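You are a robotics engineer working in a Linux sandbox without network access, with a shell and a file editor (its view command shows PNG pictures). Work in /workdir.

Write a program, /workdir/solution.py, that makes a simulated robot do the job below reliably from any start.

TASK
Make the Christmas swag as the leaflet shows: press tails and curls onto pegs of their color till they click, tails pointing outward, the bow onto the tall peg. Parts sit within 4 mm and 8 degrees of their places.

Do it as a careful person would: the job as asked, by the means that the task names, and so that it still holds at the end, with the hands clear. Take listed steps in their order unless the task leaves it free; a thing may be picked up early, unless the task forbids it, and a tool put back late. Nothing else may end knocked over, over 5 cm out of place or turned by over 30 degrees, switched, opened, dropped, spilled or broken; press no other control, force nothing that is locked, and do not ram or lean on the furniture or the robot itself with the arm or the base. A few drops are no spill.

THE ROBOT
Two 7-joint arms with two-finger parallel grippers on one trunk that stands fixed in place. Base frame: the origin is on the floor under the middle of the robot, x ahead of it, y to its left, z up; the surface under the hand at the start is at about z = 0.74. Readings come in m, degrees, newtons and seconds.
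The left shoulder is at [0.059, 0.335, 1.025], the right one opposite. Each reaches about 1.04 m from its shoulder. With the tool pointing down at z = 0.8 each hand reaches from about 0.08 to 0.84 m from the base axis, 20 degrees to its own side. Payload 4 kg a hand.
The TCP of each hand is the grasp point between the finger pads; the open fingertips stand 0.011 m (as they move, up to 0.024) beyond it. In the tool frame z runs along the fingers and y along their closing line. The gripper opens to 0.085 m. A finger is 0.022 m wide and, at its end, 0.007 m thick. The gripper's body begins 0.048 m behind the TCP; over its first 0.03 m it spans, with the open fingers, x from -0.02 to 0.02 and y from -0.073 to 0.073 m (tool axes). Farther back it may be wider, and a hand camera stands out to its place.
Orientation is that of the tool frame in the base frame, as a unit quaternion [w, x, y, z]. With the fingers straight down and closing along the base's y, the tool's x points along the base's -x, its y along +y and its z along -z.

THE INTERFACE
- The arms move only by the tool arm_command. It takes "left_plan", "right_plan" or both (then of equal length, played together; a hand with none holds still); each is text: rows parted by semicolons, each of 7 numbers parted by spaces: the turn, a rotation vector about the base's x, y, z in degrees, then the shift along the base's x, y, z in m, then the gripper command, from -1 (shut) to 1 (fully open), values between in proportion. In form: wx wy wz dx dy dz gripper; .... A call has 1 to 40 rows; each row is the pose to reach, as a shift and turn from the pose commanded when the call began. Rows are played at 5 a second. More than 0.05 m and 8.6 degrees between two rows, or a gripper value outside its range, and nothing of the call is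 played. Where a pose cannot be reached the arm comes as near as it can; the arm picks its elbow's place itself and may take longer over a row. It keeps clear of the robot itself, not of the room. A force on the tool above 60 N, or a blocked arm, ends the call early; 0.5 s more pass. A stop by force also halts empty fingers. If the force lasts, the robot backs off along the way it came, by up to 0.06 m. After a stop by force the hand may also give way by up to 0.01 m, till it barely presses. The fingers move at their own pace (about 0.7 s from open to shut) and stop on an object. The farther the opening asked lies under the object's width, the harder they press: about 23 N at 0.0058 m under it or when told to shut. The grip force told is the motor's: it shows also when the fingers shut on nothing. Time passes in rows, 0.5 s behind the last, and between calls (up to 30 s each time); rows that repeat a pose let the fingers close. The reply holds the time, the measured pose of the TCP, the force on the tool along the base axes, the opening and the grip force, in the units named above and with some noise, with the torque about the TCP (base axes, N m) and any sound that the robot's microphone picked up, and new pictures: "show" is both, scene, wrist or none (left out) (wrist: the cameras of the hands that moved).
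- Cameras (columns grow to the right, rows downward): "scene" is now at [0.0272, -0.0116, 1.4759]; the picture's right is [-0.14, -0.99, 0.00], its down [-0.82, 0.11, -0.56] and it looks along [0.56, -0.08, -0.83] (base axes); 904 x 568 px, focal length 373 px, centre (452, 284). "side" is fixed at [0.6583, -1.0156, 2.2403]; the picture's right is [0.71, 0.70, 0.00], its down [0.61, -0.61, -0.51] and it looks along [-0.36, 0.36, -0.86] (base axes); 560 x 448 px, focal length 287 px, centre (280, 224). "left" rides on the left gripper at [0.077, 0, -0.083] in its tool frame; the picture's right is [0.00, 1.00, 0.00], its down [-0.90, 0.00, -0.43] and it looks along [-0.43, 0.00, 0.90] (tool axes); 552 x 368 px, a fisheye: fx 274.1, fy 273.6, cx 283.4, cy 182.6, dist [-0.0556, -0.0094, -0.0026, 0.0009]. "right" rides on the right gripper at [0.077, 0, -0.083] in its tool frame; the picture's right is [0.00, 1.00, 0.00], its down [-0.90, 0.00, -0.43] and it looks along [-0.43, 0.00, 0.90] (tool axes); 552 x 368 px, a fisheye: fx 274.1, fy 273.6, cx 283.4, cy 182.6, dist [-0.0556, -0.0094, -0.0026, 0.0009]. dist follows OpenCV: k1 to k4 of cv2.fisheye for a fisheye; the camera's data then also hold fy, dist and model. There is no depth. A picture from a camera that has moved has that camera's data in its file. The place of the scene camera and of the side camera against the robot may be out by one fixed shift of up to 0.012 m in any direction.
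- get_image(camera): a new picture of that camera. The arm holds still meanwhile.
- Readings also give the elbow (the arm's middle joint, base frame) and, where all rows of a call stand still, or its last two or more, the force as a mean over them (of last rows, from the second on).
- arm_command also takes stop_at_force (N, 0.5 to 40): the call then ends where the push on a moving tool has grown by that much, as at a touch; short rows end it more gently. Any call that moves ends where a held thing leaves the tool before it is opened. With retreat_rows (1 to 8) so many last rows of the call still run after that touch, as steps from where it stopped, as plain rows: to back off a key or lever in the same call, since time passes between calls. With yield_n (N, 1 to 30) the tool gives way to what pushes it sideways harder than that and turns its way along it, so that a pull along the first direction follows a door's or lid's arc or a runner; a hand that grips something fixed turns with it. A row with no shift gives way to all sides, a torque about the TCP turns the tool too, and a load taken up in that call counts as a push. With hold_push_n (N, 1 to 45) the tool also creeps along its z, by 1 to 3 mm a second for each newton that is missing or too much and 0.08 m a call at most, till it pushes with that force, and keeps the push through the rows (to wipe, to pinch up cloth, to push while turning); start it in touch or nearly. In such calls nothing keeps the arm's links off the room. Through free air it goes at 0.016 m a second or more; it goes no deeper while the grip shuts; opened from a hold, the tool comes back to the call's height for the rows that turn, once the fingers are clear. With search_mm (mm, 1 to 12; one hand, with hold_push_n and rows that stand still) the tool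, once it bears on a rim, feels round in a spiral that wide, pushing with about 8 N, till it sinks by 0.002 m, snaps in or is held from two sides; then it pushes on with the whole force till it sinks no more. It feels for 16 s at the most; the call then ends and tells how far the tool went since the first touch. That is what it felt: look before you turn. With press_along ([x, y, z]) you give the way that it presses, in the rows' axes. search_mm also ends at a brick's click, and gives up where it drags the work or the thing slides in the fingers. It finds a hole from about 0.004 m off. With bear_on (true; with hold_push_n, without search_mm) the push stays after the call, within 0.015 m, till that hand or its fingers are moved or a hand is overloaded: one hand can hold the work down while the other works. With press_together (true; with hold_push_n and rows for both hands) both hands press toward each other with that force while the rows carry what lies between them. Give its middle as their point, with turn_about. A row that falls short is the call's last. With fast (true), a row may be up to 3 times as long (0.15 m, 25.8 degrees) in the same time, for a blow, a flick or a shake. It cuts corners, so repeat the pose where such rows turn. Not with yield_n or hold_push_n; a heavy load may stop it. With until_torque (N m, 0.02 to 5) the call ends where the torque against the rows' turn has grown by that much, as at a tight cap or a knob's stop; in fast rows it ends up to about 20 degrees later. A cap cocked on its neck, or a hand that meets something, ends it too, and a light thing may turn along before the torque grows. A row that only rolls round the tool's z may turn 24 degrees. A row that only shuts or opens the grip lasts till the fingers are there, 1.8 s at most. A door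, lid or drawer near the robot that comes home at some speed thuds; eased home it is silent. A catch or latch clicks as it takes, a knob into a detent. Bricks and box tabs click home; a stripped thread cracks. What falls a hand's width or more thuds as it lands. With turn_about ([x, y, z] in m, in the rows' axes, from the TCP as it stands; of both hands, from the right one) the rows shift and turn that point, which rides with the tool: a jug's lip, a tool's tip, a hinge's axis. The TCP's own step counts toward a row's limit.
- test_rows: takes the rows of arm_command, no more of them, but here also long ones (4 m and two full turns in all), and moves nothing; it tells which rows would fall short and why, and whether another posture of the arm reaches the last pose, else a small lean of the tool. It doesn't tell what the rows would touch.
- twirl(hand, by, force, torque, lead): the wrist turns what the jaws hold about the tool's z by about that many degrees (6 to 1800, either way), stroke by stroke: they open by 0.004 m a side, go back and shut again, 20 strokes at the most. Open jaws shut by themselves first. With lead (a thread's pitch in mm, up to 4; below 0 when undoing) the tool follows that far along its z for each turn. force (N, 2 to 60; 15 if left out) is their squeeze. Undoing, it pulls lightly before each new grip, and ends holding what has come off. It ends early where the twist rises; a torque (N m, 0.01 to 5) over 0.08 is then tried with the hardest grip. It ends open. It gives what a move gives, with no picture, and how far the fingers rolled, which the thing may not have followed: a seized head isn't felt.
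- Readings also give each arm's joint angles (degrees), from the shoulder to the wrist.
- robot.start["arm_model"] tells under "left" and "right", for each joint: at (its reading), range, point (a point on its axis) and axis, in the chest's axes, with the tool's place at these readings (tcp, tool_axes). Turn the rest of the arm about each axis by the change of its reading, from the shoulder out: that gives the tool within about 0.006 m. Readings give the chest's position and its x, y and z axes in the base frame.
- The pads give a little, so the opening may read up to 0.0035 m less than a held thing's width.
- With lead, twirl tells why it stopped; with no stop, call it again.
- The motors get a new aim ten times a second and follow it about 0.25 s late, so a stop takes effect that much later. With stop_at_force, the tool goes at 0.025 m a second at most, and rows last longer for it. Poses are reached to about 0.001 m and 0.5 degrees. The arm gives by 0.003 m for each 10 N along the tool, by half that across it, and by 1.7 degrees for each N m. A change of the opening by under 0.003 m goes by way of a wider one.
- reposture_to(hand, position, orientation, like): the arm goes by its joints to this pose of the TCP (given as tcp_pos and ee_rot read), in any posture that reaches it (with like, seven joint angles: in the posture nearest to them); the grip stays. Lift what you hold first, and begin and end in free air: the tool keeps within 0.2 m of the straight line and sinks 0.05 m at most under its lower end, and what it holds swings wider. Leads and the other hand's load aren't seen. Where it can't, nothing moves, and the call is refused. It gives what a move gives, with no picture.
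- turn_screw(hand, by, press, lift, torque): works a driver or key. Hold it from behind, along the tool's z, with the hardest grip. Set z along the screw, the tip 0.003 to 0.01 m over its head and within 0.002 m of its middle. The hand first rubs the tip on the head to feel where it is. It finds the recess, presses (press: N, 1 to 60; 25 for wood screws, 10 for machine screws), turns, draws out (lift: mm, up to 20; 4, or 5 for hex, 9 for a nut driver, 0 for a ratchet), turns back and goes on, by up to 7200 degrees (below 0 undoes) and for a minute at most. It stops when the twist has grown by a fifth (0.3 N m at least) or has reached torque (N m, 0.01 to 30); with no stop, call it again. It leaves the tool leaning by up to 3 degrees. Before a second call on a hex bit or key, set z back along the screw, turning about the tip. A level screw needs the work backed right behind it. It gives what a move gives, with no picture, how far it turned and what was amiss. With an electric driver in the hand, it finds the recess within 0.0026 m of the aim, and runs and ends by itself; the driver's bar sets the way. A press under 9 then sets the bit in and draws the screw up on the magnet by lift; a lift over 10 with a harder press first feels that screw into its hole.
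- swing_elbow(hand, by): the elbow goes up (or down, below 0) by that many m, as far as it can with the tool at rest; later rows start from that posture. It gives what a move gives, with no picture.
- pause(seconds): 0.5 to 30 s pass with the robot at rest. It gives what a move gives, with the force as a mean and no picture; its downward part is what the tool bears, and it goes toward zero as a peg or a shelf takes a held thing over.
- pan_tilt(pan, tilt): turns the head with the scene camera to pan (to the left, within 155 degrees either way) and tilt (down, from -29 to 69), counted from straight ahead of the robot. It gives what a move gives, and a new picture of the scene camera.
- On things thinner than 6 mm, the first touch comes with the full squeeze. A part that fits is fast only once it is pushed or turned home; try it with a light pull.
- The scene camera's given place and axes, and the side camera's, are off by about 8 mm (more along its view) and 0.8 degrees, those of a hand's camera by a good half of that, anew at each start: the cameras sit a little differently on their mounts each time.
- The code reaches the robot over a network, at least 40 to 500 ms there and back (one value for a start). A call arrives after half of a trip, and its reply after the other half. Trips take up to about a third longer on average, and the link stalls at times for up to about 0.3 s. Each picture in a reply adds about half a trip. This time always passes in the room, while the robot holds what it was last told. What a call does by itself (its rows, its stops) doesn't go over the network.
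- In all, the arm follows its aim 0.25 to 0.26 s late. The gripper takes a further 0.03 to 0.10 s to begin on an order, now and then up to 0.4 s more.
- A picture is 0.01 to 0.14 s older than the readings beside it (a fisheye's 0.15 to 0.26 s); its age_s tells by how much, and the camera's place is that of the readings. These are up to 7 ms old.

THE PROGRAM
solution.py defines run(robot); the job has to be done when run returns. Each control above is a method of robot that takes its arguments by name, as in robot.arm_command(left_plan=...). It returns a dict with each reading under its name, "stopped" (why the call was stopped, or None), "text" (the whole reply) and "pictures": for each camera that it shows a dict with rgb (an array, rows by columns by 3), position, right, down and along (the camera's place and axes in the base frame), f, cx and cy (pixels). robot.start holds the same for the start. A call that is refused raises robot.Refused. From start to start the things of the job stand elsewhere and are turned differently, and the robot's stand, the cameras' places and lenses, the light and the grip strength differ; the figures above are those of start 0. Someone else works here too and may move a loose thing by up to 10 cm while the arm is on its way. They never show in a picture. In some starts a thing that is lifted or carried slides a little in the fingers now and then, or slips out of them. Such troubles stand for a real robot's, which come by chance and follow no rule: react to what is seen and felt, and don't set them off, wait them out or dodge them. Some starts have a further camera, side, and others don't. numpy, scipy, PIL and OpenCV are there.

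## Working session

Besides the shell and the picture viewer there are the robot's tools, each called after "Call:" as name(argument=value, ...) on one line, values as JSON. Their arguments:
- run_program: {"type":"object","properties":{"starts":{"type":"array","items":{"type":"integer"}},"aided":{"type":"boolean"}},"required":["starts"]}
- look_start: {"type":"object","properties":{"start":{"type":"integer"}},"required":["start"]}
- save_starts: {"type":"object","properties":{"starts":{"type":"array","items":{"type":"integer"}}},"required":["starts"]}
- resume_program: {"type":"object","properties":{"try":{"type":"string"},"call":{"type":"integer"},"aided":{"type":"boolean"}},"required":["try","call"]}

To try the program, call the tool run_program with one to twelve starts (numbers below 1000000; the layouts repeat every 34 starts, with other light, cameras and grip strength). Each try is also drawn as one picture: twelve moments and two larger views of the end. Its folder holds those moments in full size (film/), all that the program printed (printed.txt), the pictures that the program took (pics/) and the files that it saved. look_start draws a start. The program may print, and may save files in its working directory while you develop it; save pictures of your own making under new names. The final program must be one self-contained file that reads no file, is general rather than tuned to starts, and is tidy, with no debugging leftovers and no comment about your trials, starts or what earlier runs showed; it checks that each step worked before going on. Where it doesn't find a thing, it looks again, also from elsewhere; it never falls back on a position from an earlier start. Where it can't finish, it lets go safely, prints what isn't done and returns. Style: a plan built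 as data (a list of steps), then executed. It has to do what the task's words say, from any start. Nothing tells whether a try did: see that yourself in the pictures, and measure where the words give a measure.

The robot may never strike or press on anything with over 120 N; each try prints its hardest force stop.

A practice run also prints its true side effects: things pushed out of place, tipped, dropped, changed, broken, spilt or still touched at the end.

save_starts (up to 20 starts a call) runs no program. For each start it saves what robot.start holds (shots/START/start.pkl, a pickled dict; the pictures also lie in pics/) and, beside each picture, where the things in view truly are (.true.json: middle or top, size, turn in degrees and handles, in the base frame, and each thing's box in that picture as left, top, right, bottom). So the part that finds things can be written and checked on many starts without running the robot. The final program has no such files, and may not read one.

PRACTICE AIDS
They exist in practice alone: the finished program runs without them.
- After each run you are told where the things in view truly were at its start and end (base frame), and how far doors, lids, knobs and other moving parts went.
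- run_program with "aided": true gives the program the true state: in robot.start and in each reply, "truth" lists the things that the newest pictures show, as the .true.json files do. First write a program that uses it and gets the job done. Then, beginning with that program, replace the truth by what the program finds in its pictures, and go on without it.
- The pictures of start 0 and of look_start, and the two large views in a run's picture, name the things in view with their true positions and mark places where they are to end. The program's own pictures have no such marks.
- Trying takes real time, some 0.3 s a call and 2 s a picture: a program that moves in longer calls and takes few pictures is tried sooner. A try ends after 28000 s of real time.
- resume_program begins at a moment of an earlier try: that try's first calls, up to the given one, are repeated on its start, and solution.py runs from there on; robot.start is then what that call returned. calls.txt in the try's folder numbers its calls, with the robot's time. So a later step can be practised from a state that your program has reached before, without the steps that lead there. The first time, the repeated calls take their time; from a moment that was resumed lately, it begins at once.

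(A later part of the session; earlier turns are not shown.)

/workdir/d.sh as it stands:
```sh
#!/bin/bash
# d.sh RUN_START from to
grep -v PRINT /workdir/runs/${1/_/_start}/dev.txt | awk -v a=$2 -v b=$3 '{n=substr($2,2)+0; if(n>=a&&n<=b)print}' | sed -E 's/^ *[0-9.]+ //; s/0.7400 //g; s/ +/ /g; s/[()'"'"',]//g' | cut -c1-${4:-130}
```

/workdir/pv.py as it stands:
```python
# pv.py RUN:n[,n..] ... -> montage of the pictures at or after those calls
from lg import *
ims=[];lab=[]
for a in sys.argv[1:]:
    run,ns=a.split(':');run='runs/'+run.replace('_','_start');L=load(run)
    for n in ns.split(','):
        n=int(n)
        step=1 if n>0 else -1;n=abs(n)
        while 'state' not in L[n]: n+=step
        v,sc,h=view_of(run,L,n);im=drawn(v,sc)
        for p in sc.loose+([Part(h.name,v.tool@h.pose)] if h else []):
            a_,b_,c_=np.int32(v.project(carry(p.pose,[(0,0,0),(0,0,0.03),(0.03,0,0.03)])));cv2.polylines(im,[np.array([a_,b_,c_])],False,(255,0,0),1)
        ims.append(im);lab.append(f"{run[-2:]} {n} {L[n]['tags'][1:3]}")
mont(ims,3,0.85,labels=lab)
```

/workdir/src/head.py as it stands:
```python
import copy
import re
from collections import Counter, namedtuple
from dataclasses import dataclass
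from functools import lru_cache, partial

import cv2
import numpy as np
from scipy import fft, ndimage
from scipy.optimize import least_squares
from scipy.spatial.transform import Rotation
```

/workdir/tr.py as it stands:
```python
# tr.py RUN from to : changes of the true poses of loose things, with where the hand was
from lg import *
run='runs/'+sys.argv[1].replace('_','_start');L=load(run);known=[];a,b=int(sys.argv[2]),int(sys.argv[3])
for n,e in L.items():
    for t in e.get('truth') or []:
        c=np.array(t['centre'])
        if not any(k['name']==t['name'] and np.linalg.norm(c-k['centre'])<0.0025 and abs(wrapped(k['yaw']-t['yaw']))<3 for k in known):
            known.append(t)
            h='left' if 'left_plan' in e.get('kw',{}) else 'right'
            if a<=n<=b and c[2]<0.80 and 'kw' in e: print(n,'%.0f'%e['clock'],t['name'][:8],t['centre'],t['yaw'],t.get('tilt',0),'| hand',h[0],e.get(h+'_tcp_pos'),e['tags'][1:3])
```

```bash
cd /workdir; grep -E "dropped|view|held|choose 1" runs/013_start7/dev.txt runs/013_start10/dev.txt | sed -E 's/.*start([0-9]+).dev.txt: *[0-9.]+/\1/' | cut -c1-70 | grep -E "dropped|held w0.0[23]"; python3 tr.py 013_7 95 182;  python3 tr.py 013_10 100 194; python3 pv.py 013_7:102,-160,-177 013_10:109,-167,-189
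```

```text
7 #100 dropped jute curl [0.66904654 0.22710414 0.74      ]
7 #132 dropped jute curl [0.44120435 0.19567269 0.74      ]
7 #150 dropped red curl [ 0.62806145 -0.06120164  0.74      ]
7 #165   held w0.0299 (-0.0032 0.0000 0.0014 y-0.7 t0)
7 #167 dropped bow [0.49142167 0.05117971 0.74      ]
10 #107 dropped jute curl [0.65212645 0.1986453  0.74      ]
10 #125 dropped red curl [ 0.28685712 -0.02846331  0.74      ]
10 #144 dropped jute curl [0.42259712 0.21335202 0.74      ]
10 #162 dropped red curl [ 0.55438633 -0.07566633  0.74      ]
10 #177   held w0.0301 (0.0023 0.0000 -0.0003 y-0.2 t1)
10 #179 dropped bow [0.44294439 0.06174071 0.74      ]
98 292 jute cur [0.684, 0.561, 0.799] -150.0 0 | hand l [0.6852, 0.5593, 0.8319] ()
100 297 jute cur [0.666, 0.128, 0.779] -99.0 0 | hand l [0.6681, 0.2463, 0.9257] ()
130 365 jute cur [0.649, 0.462, 0.799] -24.0 1 | hand l [0.65, 0.4608, 0.8311] ()
132 370 jute cur [0.434, 0.107, 0.786] -19.0 6 | hand l [0.4405, 0.2154, 0.9258] ()
133 372 jute cur [0.437, 0.104, 0.784] -20.0 0 | hand l [0.4294, 0.223, 0.9973] ('travel',)
148 408 red mesh [0.611, -0.484, 0.798] 92.0 0 | hand r [0.6095, -0.4845, 0.8321] ()
150 414 red mesh [0.682, 0.081, 0.765] 87.0 90 | hand r [0.6274, -0.082, 0.9289] ()
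182 487 striped  [0.359, -0.477, 0.778] 92.0 0 | hand r [0.3609, -0.5276, 0.7942] ()
103 325 jute cur [0.669, 0.565, 0.779] -111.0 0 | hand l [0.6677, 0.5659, 0.813] ()
107 334 jute cur [0.657, 0.048, 0.765] -173.0 90 | hand l [0.6501, 0.2171, 0.9271] ()
123 379 red mesh [0.56, -0.192, 0.798] 70.0 1 | hand r [0.5602, -0.1926, 0.8337] ()
125 384 red mesh [0.319, 0.331, 0.039] 73.0 53 | hand r [0.2855, -0.0443, 0.9282] ()
126 387 red mesh [0.485, 0.481, 0.025] 47.0 90 | hand r [0.2752, -0.0628, 0.9994] ('travel',)
144 435 jute cur [0.405, 0.056, 0.771] 3.0 90 | hand l [0.4236, 0.2341, 0.9266] ()
162 484 jute cur [0.687, 0.05, 0.766] -175.0 90 | hand r [0.5557, -0.0951, 0.9255] ()
163 487 jute cur [0.684, 0.05, 0.765] -175.0 90 | hand r [0.5078, -0.1031, 0.9813] ('travel',)
179 528 jute cur [0.405, 0.053, 0.77] 13.0 82 | hand r [0.4445, 0.0404, 0.9709] ()
194 568 striped  [0.361, -0.287, 0.777] -90.0 0 | hand r [0.3608, -0.2349, 0.7932] ()
```

View /workdir/v/a.png

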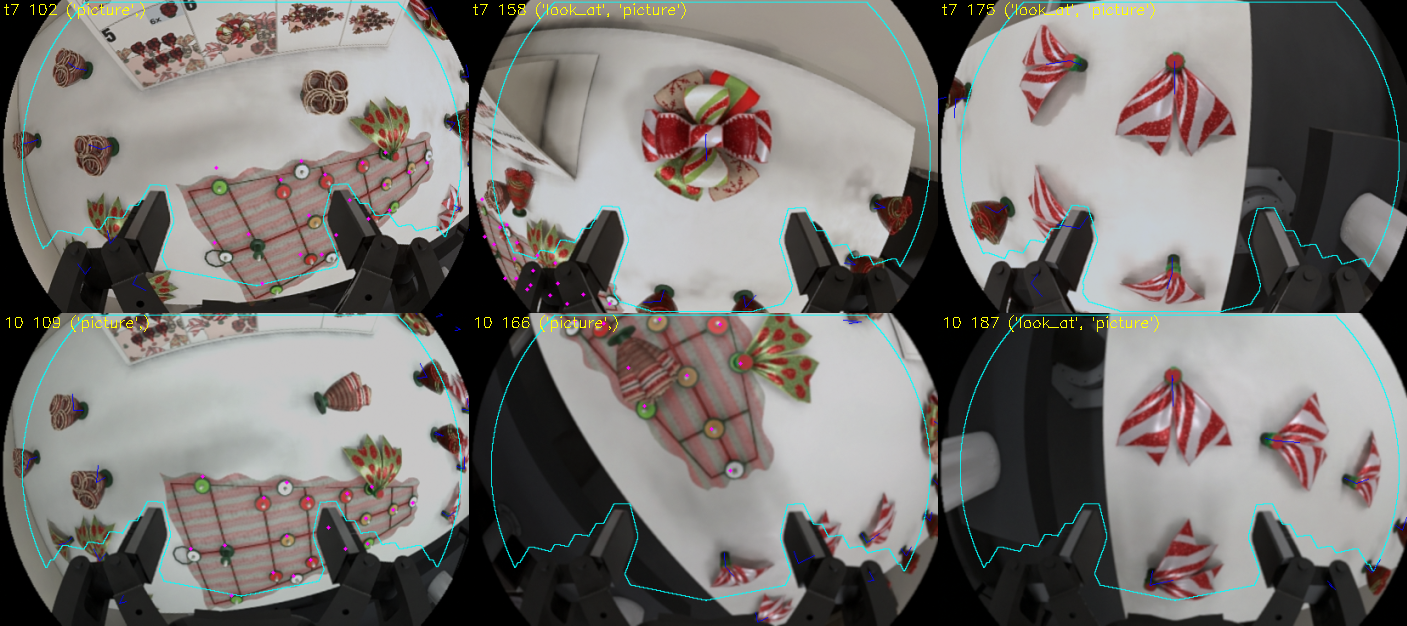

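```bash
cd /workdir && wc -l src/*.py && cat build.sh
```

```text
  140 src/dev.py
   12 src/head.py
  170 src/p0_maps.py
  243 src/p1_shapes.py
  335 src/p2_vision.py
  181 src/p3_arms.py
  325 src/p4_world.py
  354 src/p5_job.py
 1760 total
#!/bin/bash
# ./build.sh [dev [LIMIT]]
cd /workdir/src
{ cat head.py p0_maps.py; for f in p1_shapes p2_vision p3_arms p4_world p5_job; do [ $f = p1_shapes ] && echo || { echo; echo; }; cat $f.py; done
  if [ "$1" = dev ]; then cat dev.py; echo "LIMIT = ${2:-99}"; [ -n "$3" ] && cat $3; fi; } > ../solution.py
python3 -c "import ast;ast.parse(open('/workdir/solution.py').read())" && wc -l ../solution.py
```

```bash
cd /workdir && cat src/head.py src/p0_maps.py src/p1_shapes.py
```

```text
import copy
import re
from collections import Counter, namedtuple
from dataclasses import dataclass
from functools import lru_cache, partial

import cv2
import numpy as np
from scipy import fft, ndimage
from scipy.optimize import least_squares
from scipy.spatial.transform import Rotation

DOTTED_MAP = """
....................................................
.......................r....r.......................
......................ggrrrggg......................
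.....................gggggggrgg.....................
....................gggrrggrrrgg....................
...................gggrrgggrrrggg...................
..................ggggrrggggrrrggg..................
.................grrgrrggggggrrgrrgg................
................rrrrggggggggggggrrrr................
...............rrrrggggggggggggggrrrr...............
.............grrrrrggggrrggrrggggrrrrrg.............
............ggrrrrggggrrrggrrrggggrrrrgg............
...........ggrrrrgggggrrrggrrrgggggrrrrgg...........
..........ggggggggrrggrrrggrrrggrrgggggggg..........
.........ggggggggrrrggrrrggrrrrgrrrrggggggg.........
........ggggggggrrrrggrrrggrrrggrrrrrggggggg........
.......ggggggggrrrrrggrrrgggrrggrrrrrgggggggg.......
......gggggggggrrrrrggrrggggrgggrrrrrggggggggg......
.....gggrrrrgggrrrrrggggggggggggrrrrrgggrrrrggg.....
.....grrrrrrggggrrrggggggggggggggrrrggggrrrrrrg.....
....ggrrrrrrggggggggggggggggggggggggggggrrrrrrrg....
....grrrrrrrggggggggggggggggggggggggggggrrrrrrrg....
...ggrrrrrrggggggggrggggggggggggrggggggggrrrrrrgg...
...ggrrrrrgggrggggrrrrggg..ggggrrrggggrgggrrrrrgg...
...ggggggggrrrrgggrrrrggg..gggrrrrgggrrrrggggggggg..
..ggggggggrrrrrggrrrrrggg..gggrrrrrggrrrrrgggggggg..
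..ggggggggrrrrrrgrrrrrrgg..ggrrrrrrgrrrrrrrggggggg..
..gggggg.grrrrrrgrrrrrrgg...ggrrrrrgrrrrrrr.gggggg..
.............rrgggrrrrgg....ggrrrrgggrr.............
..............rgggrrrrgg.....grrrrgggr..............
...............ggggrrgg......ggrrgggg...............
................gggggg........gggggg................
................gggggg........gggggg................
.................gggg..........gggg.................
..................ggg..........ggg..................
...................g............g...................
....................................................
....................................................
"""

STRIPED_MAP = """
....................................................
.......................r....w.......................
......................wwwrrwwr......................
.....................wwrwwwwwrr.....................
....................wwrrwwwrrwrr....................
...................wrrrwwwwrrwrrrr..................
..................wrrrrwrrwrrwrrrr..................
................rrrrrwwrrrwrrwrrrrww................
...............rrrrrwwrrrrwrrwrrrrww................
..............rrrrrwwrrrrrwrrwrrrrwww...............
.............rrrrwwrrrrrrwwrrwrrrrwwwww.............
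............rrrwwwrrrrrrwwrrrwrrrrwwwwww............
...........rrwwwrrrrrrrwwwrrrwrrrrwwwwwww...........
..........wwwwwrrrrrrrwwwwrrrwrrrrwwwwwwwr..........
.........wwwrrrrrrrrwwwwwwrrrwrrrrwwwwwwrrr.........
........wwrrrrrrrrwwwwwwwwrrrwrrrwwwwwwwrrrr........
.......rrrrrrrrrwwwwwwwwwrrrwwrrrwwwwwwwrrrrr.......
......rrrrrrrrrwwwwwwwwwwrrrwwrrrwwwwwwwrrrrrr......
.....rrrrrrrrwwwwwwwwwwwwrrrwwrrrwwwwwwrrrrrrrr.....
.....rrrrrwwwwwwwwwwwwwwwrrrwrrrrwwwwwwrrrrrrrw.....
....rrrrwwwwwwwwwwwwwwwrrwwwwrrrrwwwwwrrrrrrrwww....
....rrwwwwwwwwwwwwwwrrrrrwwwwrrrrwwwwwrrrrrrrwww....
...rrwwwwwwwwwrrrrrrrrrrrwwwwrrrwwwwwrrrrrrrwwwrr...
...wwwwwwwwwrrrrrrrrrrrrr..wrrrrwwwwwrrrrrrwwwwrr...
...wwwwwwwwrrrrrrrrrrrrrr..rrrrrwwwwrrrrrrwwwwrrrr..
..wwwwwwwrrrrrrrrrrrrrrrr..rrrrrwwwwrrrrrwwwwrrrrr..
..wwwwwrrrrrrrrrrrrrrrrrw..rrrrwwwwwrrrrwwwwrrrrrr..
..wwwwrrrrrrwwrrrrrrrrrrw...rrrwwwwwrrrwwww.rrrrrr..
.............wwwwwwwwwww....rrrwwwwwrrr.............
..............wwwwwwwwww.....rrwwwwrrr..............
...............rrrrrwrw......rrwwwwrr...............
................rrrrrr........rwwwwr................
................rrrrrr........wwwwwr................
.................rrrr..........wwww.................
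..................rrr..........www..................
...................r............w...................
....................................................
....................................................
"""

BOW_MAP = """
....................ttt......rrr....................
.................ttttttt....rrrrrrr.................
...............ttttttttt....rrrrrrrll...............
.............ttttttttttt....rrrrrrlllll.............
............tdtttttttttt....rrrrrrllllll............
..........tttttttttttttt....rrrrrlllllllll..........
.........ttttttttttttttt....rrrrrllllllllll.........
........tttttttttttttttt....rrrrllllllllllrr........
.......tttttttttttttttttWWWWrrrrlllllllllrrrr.......
......ttttttttttttttLLWWWWWWWWWWlllllllllrrrrr......
.....ttttttttttttttLLWWWWWWWWWWLLlllllllrrrrrrr.....
......tttttttttttttLWWWWWWWWWWLLLllllllrrrrrrr......
.......ttttttttttttWWWWWWWWWWLLLLrllllrrrrrrr.......
........tttttttttttWWWWWWWWWLLLWWrrllrrrrrrr........
..........ttttttttttWWWWWWWLLLWRllllrrrrrr..........
...........tttttttttWWWWWLLLWRRRlllrrrrrr...........
..www.......tdttttttWWWWLLLWRRRllllrrrrr.......rrw..
.wwwwwrr.....ttttttttWWWLLWRRWLlllrrrrr.....rrrrrrw.
.wwwwwwwrr.....ttttttWWLLWRRLLLllrrrr.....rrrrrrrrr.
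.wwwwwwwwrDDWWD.ttttttWLWRRLLLrlrrrr.WDWDWrrrwwrrrr.
.wwwwwwwwwDDDDDDDtttttLLRRLLWWrrrrrDDDDWDDDwwwwwrrr.
wrwwwwwwwDDDDDDDDDDttttWRRLWWrrrrDDDDDDWDDDwwwwwwrrw
wrrwwwwwwDDDDDDDDDDDDWWWRRRRRWWWDDDDDDDDDDDwwwwwwwww
wrrrwwwwwDDDDDDDDDDDDWWRRRRRWWWWDDDDDDDDDDDwwrrrwwww
wrrrrrrrWDDDDDDDDDDDDRRRRRRWWWWWDDDDDDDDDDDDrrrrrrww
wrrrrrrrDDDDDDDDDDDDDRRRRWWWWWWWDDDDDDDDDDDDrrrrrrrw
wwrrrrrrDDDDDDDDDDDDDRRRWWWWWWWWDDDDDDDDDDDDrrrrrrrw
wwwrrrrrDDDDDDDDDDDDDRRWWWWWWWWWDDDDDDDDDDDDrrrrrrrw
wwwwrrrwwDDDDDDDDDDDDRWWWWWWWWRDDDDDDDDDDDDwwwwwrrrw
wrwwwwwwwDDDDDDDDDDDDWWWWWWWWRRDDDDDDDDDDDDwwwwwwrrw
wrrwwwwwwDDDDDDDDDDrgggWWLWRWttttDDDDDDDDDDwwwwwwwrw
.rrrwwwwrrDDDDDDDrrrrgWWLLRRLLtttttDDDDDDDDwwwwwwww.
.rrrrrrrrrWDWDW.grrrrrLLLRRWLLtttttt.DDWDDrwwwwwwww.
.wrrrrrrrr.....ggrrrrLLLRRWLLWWtttttt.....rrwwwwwww.
.wrrrrrr.....ggggrrgrLWRRRLLLWWtttttttt.....rrwwwww.
..wrr.......gggggggggRRRWLLLWWWWtttttttt.......www..
...........gggggggggRRRWLLLWWWWWttttttttt...........
..........grrggggrrRRWLLLLWWWWWWttttttdttt..........
........grrrrrgggrrRWLLLWWWWWWWWWttttttttttt........
.......ggrrrrrggrrrWLLLWWWWWWWWWWtttttttttttt.......
......gggrrrrrgggrrLLLWWWWWWWWWWLttttttttttttt......
.....ggggrrrrggggggLLWWWWWWWWWWLLtttttttttttttt.....
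......ggggrrggggggggWWWWWWWWWWLLtttttttttttttt......
.......gggggggggggggrrrrWWWWttttttttttttttttt.......
........gggggggggggrrrrr....tttttttttttttttt........
.........gggrrrggggrrrrg....tttttdttttttttt.........
..........grrrrrgggrrrrg....tttttdtttttttt..........
............grrrgggrrrrg....tttttttttttt............
.............grrggggrrgg....ttttttttttt.............
...............ggggggggg....ttttttttt...............
.................ggggggg....ttttttt.................
....................ggg......ttt....................
"""

LEAFLET_MAP = """
__________________________________________
_aaffaaafafa_afaaaaafaaaaaaaaafaaaafaaaa__
__a________a______________________________
_f_____aaaafa______a_fa______a_aa______fa_
_f_____aafaaa_____akaaa_____afafa_____akf_
_a_____aa__a_____aaa_a_____aaa_aa____aafa_
__________________________________________
__________________________________________
____________ff___________a_______a________
_afaaa_______a___af____f_a_a_____aafafa___
_aaaffafaaa_aaaa__a__af_aaaf_fa_a_affffa__
_affafffffa_aaaaaaa___aa_aaaaa__aa_aaaaaa_
__aaffaaa__aaaaaafkaa__aafafa____aafafa___
_aaa________fkaaaaa____fa________aa_______
____________aa____________________________
a_________________________________________
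afa___aaafaaa____aaaa__________aaaa_aaaaa_
afa____afmfka_____fkf__________aaaaaaaaaa_
afa____fakafa____aafa_____________________
a_________________________________________
aaaaa__________a_______a_________a________
affmkkkkk_____affaaaa__kfkff_____kff_a____
afaffmfkkfa__afkkffffafkkmmkffa_afkkfka___
aaaaffaaffa__ffkmfkkkaffkkkffaaakkkkkkkka_
aaakkmmmmkf_aafkmkkfk__fffafa___akkmkkaa__
afakmkkkkffafffffffkf__aa_______akfkafa___
aaaffaaaaaaaafaaaaffk____________fa_______
aaaaffaafffaaaaaafkfk_____________________
afaafffafffa_aaaaafff_____________________
affaaaaaaaaaaaaaaaaaaaaaaaaaaaaaaaaaaaaaaa
"""

# Heights over the table, in m.
TABLE_Z = 0.74
TABLE_SIZE = np.array([0.70, 1.39])
WALL_GAP = 0.02
DISC_Z = 0.008
PIN_LENGTH = 0.011
LEAFLET_LEAN = 29.0
SEAT_Z = {"green": DISC_Z, "white": DISC_Z, "tan": DISC_Z, "red": DISC_Z, "tall": 0.036}

# The pegs in the frame's own axes (x runs to the tip), each with the heading that the leaflet
# gives the part on it.
Peg = namedtuple("Peg", "colour x y heading")
PEGS = [Peg(colour, x / 1000, y / 1000, heading) for colour, places in {
    "green": [(-170, 123.3, 80), (-170, -123.3, -80), (105, 58.6, 80), (105, -58.6, -80)],
    "white": [(-220, 0, 180), (-47, 94.4, 80), (-47, -94.4, -80), (220, 0, 0)],
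    "tan": [(-55, 0, 0), (20, 0, 0), (95, 0, 0), (162, 0, 0)],
    "red": [(-85, 76, 0), (-85, -76, 0), (-15, 61, 0), (-15, -61, 0), (55, 56, 0), (55, -56, 0)],
    "tall": [(-160, 0, 0)],
}.items() for x, y, heading in places]
PART_FOR = {"green": "dotted tail", "white": "striped tail", "tan": "jute curl", "red": "red curl", "tall": "bow"}

# Colours, as shares of the table's white.
PALETTE = {
    "r": (0.64, 0.16, 0.16), "d": (0.43, 0.09, 0.10), "w": (0.86, 0.81, 0.83),
    "g": (0.43, 0.49, 0.27), "l": (0.54, 0.66, 0.34), "t": (0.70, 0.58, 0.49),
    "_": (1.0, 1.0, 1.0), "a": (0.80, 0.80, 0.80), "k": (0.42, 0.40, 0.40),
    "f": (0.78, 0.58, 0.55), "m": (0.40, 0.24, 0.22),
}
PLASTIC = (0.13, 0.23, 0.16)
PEG_COLOURS = {"green": (0.45, 0.75, 0.22), "white": (1.0, 1.0, 1.0), "tan": (0.85, 0.65, 0.35),
               "red": (0.95, 0.18, 0.15), "tall": PLASTIC}


# ---------------------------------------------------------------- poses (4 x 4 matrices)

def shift(x=0.0, y=0.0, z=0.0):
    pose = np.eye(4)
    pose[:3, 3] = x, y, z
    return pose


def turn(x=0.0, y=0.0, z=0.0):
    """The turn by a rotation vector given in degrees."""
    pose = np.eye(4)
    pose[:3, :3] = cv2.Rodrigues(np.radians([x, y, z]))[0]
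    return pose


def carry(pose, points):
    return np.asarray(points) @ pose[:3, :3].T + pose[:3, 3]


def carry_each(poses, points):
    return points @ np.transpose(poses[:, :3, :3], (0, 2, 1)) + poses[:, None, :3, 3]


def unit(vectors):
    return vectors / (np.linalg.norm(vectors, axis=-1, keepdims=True) + 1e-12)


def angle_between(one, other):
    return np.degrees(np.arccos(np.clip((unit(one) * unit(other)).sum(-1), -1, 1)))


def heading(pose):
    return np.degrees(np.arctan2(pose[1, 0], pose[0, 0]))


def tilt(pose):
    return np.degrees(np.arccos(np.clip(pose[2, 2], -1, 1)))


def apart(one, other):
    return np.linalg.norm(one[:2, 3] - other[:2, 3])


def wrapped(angle, period=360):
    return (angle + period / 2) % period - period / 2


# ---------------------------------------------------------------- what the things look like

def span(low, high, step):
    return np.linspace(low, high, max(2, int(np.ceil(abs(high - low) / step)) + 1))


def grid(*axes):
    return np.stack(np.meshgrid(*axes, indexing="ij"), -1).reshape(-1, len(axes))


def lathe(profile, step):
    """Points on the surface of revolution through the (radius, height) pairs of profile."""
    rings = []
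    for start, end in zip(profile, profile[1:]):
        for radius, z in np.linspace(start, end, len(span(0, np.hypot(*np.subtract(end, start)), step))):
            angle = span(0, 2 * np.pi, step / max(radius, step))[:-1]
            rings.append(np.c_[radius * np.cos(angle), radius * np.sin(angle), np.full(len(angle), z)])
    return np.concatenate(rings)


def painted(points, colour):
    return np.c_[points, np.broadcast_to(colour, points.shape)]


def letters(text):
    return np.array([list(row) for row in text.split()])


def nearest_of(mask):
    return tuple(ndimage.distance_transform_edt(~mask, return_distances=False, return_indices=True))


def sheet(cells, pitch, step):
    """Turn a letter map into flat points about its middle, with their colours."""
    filled = cells != "."
    colours = np.array([[PALETTE[c.lower()] for c in row] for row in cells[nearest_of(filled)]])
    middle = (np.array(cells.shape) - 1) / 2
    places = grid(*(span(-0.5, size - 0.5, step / pitch) for size in cells.shape))
    places = places[ndimage.map_coordinates(filled * 1.0, places.T, order=1, mode="grid-constant") > 0.45]
    colour = [ndimage.map_coordinates(colours[..., c], places.T, order=1, mode="nearest") for c in range(3)]
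    return (places - middle) * pitch, np.transpose(colour)


def tail_look(text, step):
    flat, colour = sheet(letters(text), 0.0025, step)
    flat[:, 0] += 0.0475
    arch = np.interp(np.hypot(*flat.T), [0.012, 0.035, 0.05, 0.065, 0.08, 0.1],
                     [0.028, 0.031, 0.029, 0.023, 0.014, 0.003])
    return np.concatenate([
        np.c_[flat, arch, colour],
        painted(lathe([(0, 0), (0.008, 0), (0.008, 0.02)], step), PLASTIC),
        painted(lathe([(0.0085, 0.02), (0.0085, 0.032), (0.007, 0.032)], step), (0.18, 0.36, 0.2)),
        painted(lathe([(0.0068, 0.033), (0.0068, 0.034), (0, 0.034)], step), (0.77, 0.22, 0.24))])


def curl_look(mesh, high_rim, low_rim, step):
    """A round foot and four rolls that lean outward, two of them a little higher."""
    pieces = [painted(lathe([(0, 0), (0.013, 0), (0.013, 0.003), (0.006, 0.003), (0.006, 0.014)], step), PLASTIC)]
    radius = 0.016
    for x, y, top, rim in ((0.012, 0.0125, 0.0775, high_rim), (-0.012, -0.0125, 0.0775, high_rim),
                           (-0.0137, 0.0135, 0.069, low_rim), (0.0137, -0.0135, 0.069, low_rim)):
        wall = lathe([(0.003, 0.012), (radius, 0.55 * top), (radius - 0.0005, top - 0.004)], step)
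        edge = lathe([(radius, top - 0.004), (radius, top), (radius - 0.005, top)], step)
        slope = np.array([x, y]) / (top - 0.008)
        for points, colour in ((wall, mesh), (edge, rim)):
            sideways = np.outer(points[:, 2] - 0.008, slope)
            pieces.append(painted(points + np.c_[sideways, -points[:, :2] @ slope], colour))
    return np.concatenate(pieces)


def bow_look(step):
    """Capitals in the bow's map are the upper loops; the lower ones run on beneath them."""
    cells = letters(BOW_MAP)
    upper = np.char.isupper(cells)
    flat, colour = sheet(np.where(upper, cells[nearest_of(np.char.islower(cells))], cells), 0.003, step)
    lower = np.c_[flat, np.interp(np.hypot(*flat.T), [0, 0.055, 0.07, 0.08], [0.03, 0.042, 0.039, 0.03]), colour]
    flat, colour = sheet(np.where(upper, cells, "."), 0.003, step)
    z = np.interp(np.hypot(*flat.T), [0.015, 0.04, 0.055], [0.06, 0.073, 0.066])
    knot = (abs(flat[:, 0]) < 0.011) & (abs(flat[:, 1]) < 0.015)
    z[knot] = 0.076 + 0.013 * np.sqrt(1 - (flat[knot, 0] / 0.0115) ** 2)
    return np.concatenate([lower, np.c_[flat, z, colour]])


def leaflet_look(step):
    """The printed face; the origin is the middle of its lower edge."""
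    flat, colour = sheet(letters(LEAFLET_MAP), 0.01, step)
    face = np.c_[np.zeros(len(flat)), -flat[:, 1], 0.15 - flat[:, 0]]
    return np.c_[carry(turn(y=LEAFLET_LEAN), face), colour]


def frame_outline(step):
    flat = grid(span(-0.236, 0.243, step), span(-0.152, 0.152, step))
    return flat[abs(flat[:, 1]) < np.interp(flat[:, 0], [-0.236, 0.243], [0.152, 0.034])]


def peg_look(colour, step):
    seat = SEAT_Z[colour]
    post = [(0.006, DISC_Z), (0.006, seat - 0.003), (0.009, seat - 0.003), (0.009, seat), (0.003, seat)]
    return np.concatenate([
        painted(lathe([(0.013, DISC_Z - 0.003), (0.013, DISC_Z), (0.0109, DISC_Z)], step), PLASTIC),
        painted(lathe([(0.0102, DISC_Z), (0.003, DISC_Z)] + (post if seat > DISC_Z else []), step),
                PEG_COLOURS[colour]),
        painted(lathe([(0.0023, seat), (0.0023, seat + PIN_LENGTH), (0, seat + PIN_LENGTH)], step), PALETTE["w"])])


def seat_of(peg):
    """The pose, in the frame's axes, of a part that sits on this peg."""
    return shift(peg.x, peg.y, SEAT_Z[peg.colour]) @ turn(z=peg.heading)


def frame_look(filled, step):
    flat = frame_outline(step)
    pieces = [painted(np.c_[flat, np.full(len(flat), 0.002)], PALETTE["f"])]
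    pieces += [peg_look(peg.colour, step) + (peg.x, peg.y, 0, 0, 0, 0) for peg in PEGS]
    for peg in filled:
        look = look_of(PART_FOR[peg.colour], step)
        pieces.append(np.c_[carry(seat_of(peg), look[:, :3]), look[:, 3:]])
    return np.concatenate(pieces)


@lru_cache(None)
def look_of(name, step):
    """A thing's surface as rows of x, y, z, red, green, blue, about step apart.

    The frame goes by the tuple of its pegs that already bear a part.
    """
    if isinstance(name, tuple):
        return frame_look(name, step)
    if name in PEG_COLOURS:
        return peg_look(name, step)
    return {"dotted tail": partial(tail_look, DOTTED_MAP),
            "striped tail": partial(tail_look, STRIPED_MAP),
            "jute curl": partial(curl_look, (0.39, 0.27, 0.22), (0.55, 0.46, 0.38), (0.53, 0.44, 0.37)),
            "red curl": partial(curl_look, (0.33, 0.19, 0.17), (0.47, 0.18, 0.15), (0.40, 0.37, 0.28)),
            "bow": bow_look, "leaflet": leaflet_look}[name](step)


# ---------------------------------------------------------------- the room that things take up

def drums(*sizes):
    """Points on upright drums, each given as (x, y, radius, bottom, top)."""
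    return np.concatenate([lathe([(0, low), (radius, low), (radius, top), (0, top)], 0.0014) + (x, y, 0)
                           for x, y, radius, low, top in sizes])


def leaflet_bulk():
    flat = grid(span(-0.004, 0.19, 0.0014), span(-0.212, 0.212, 0.0014))
    return np.c_[flat, np.clip((flat[:, 0] + 0.004) / np.tan(np.radians(LEAFLET_LEAN)), 0, 0.265)]


def frame_bulk():
    flat = frame_outline(0.0014)
    return np.concatenate([np.c_[flat, np.full(len(flat), DISC_Z)], drums((-0.24, 0, 0.02, 0, DISC_Z))])


LEAFLET_BULK, FRAME_BULK = leaflet_bulk(), frame_bulk()
PIN_BULK = drums((0, 0, 0.006, 0, PIN_LENGTH))
TAIL_BULK = drums((0, 0, 0.009, 0, 0.034),
                  *[(x, side * y, radius, low, top) for side in (1, -1) for x, y, radius, low, top in
                    ((0.022, 0.009, 0.01, 0.015, 0.032), (0.04, 0.02, 0.018, 0.015, 0.032),
                     (0.058, 0.04, 0.019, 0.004, 0.026), (0.074, 0.018, 0.017, 0.002, 0.023))])
CURL_BULK = drums((0, 0, 0.013, 0, 0.02), (0, 0, 0.026, 0.02, 0.078))
BOW_BULK = drums((0, 0, 0.016, 0, 0.093), (0, 0, 0.077, 0.008, 0.048), (0, 0, 0.055, 0.048, 0.074))
```

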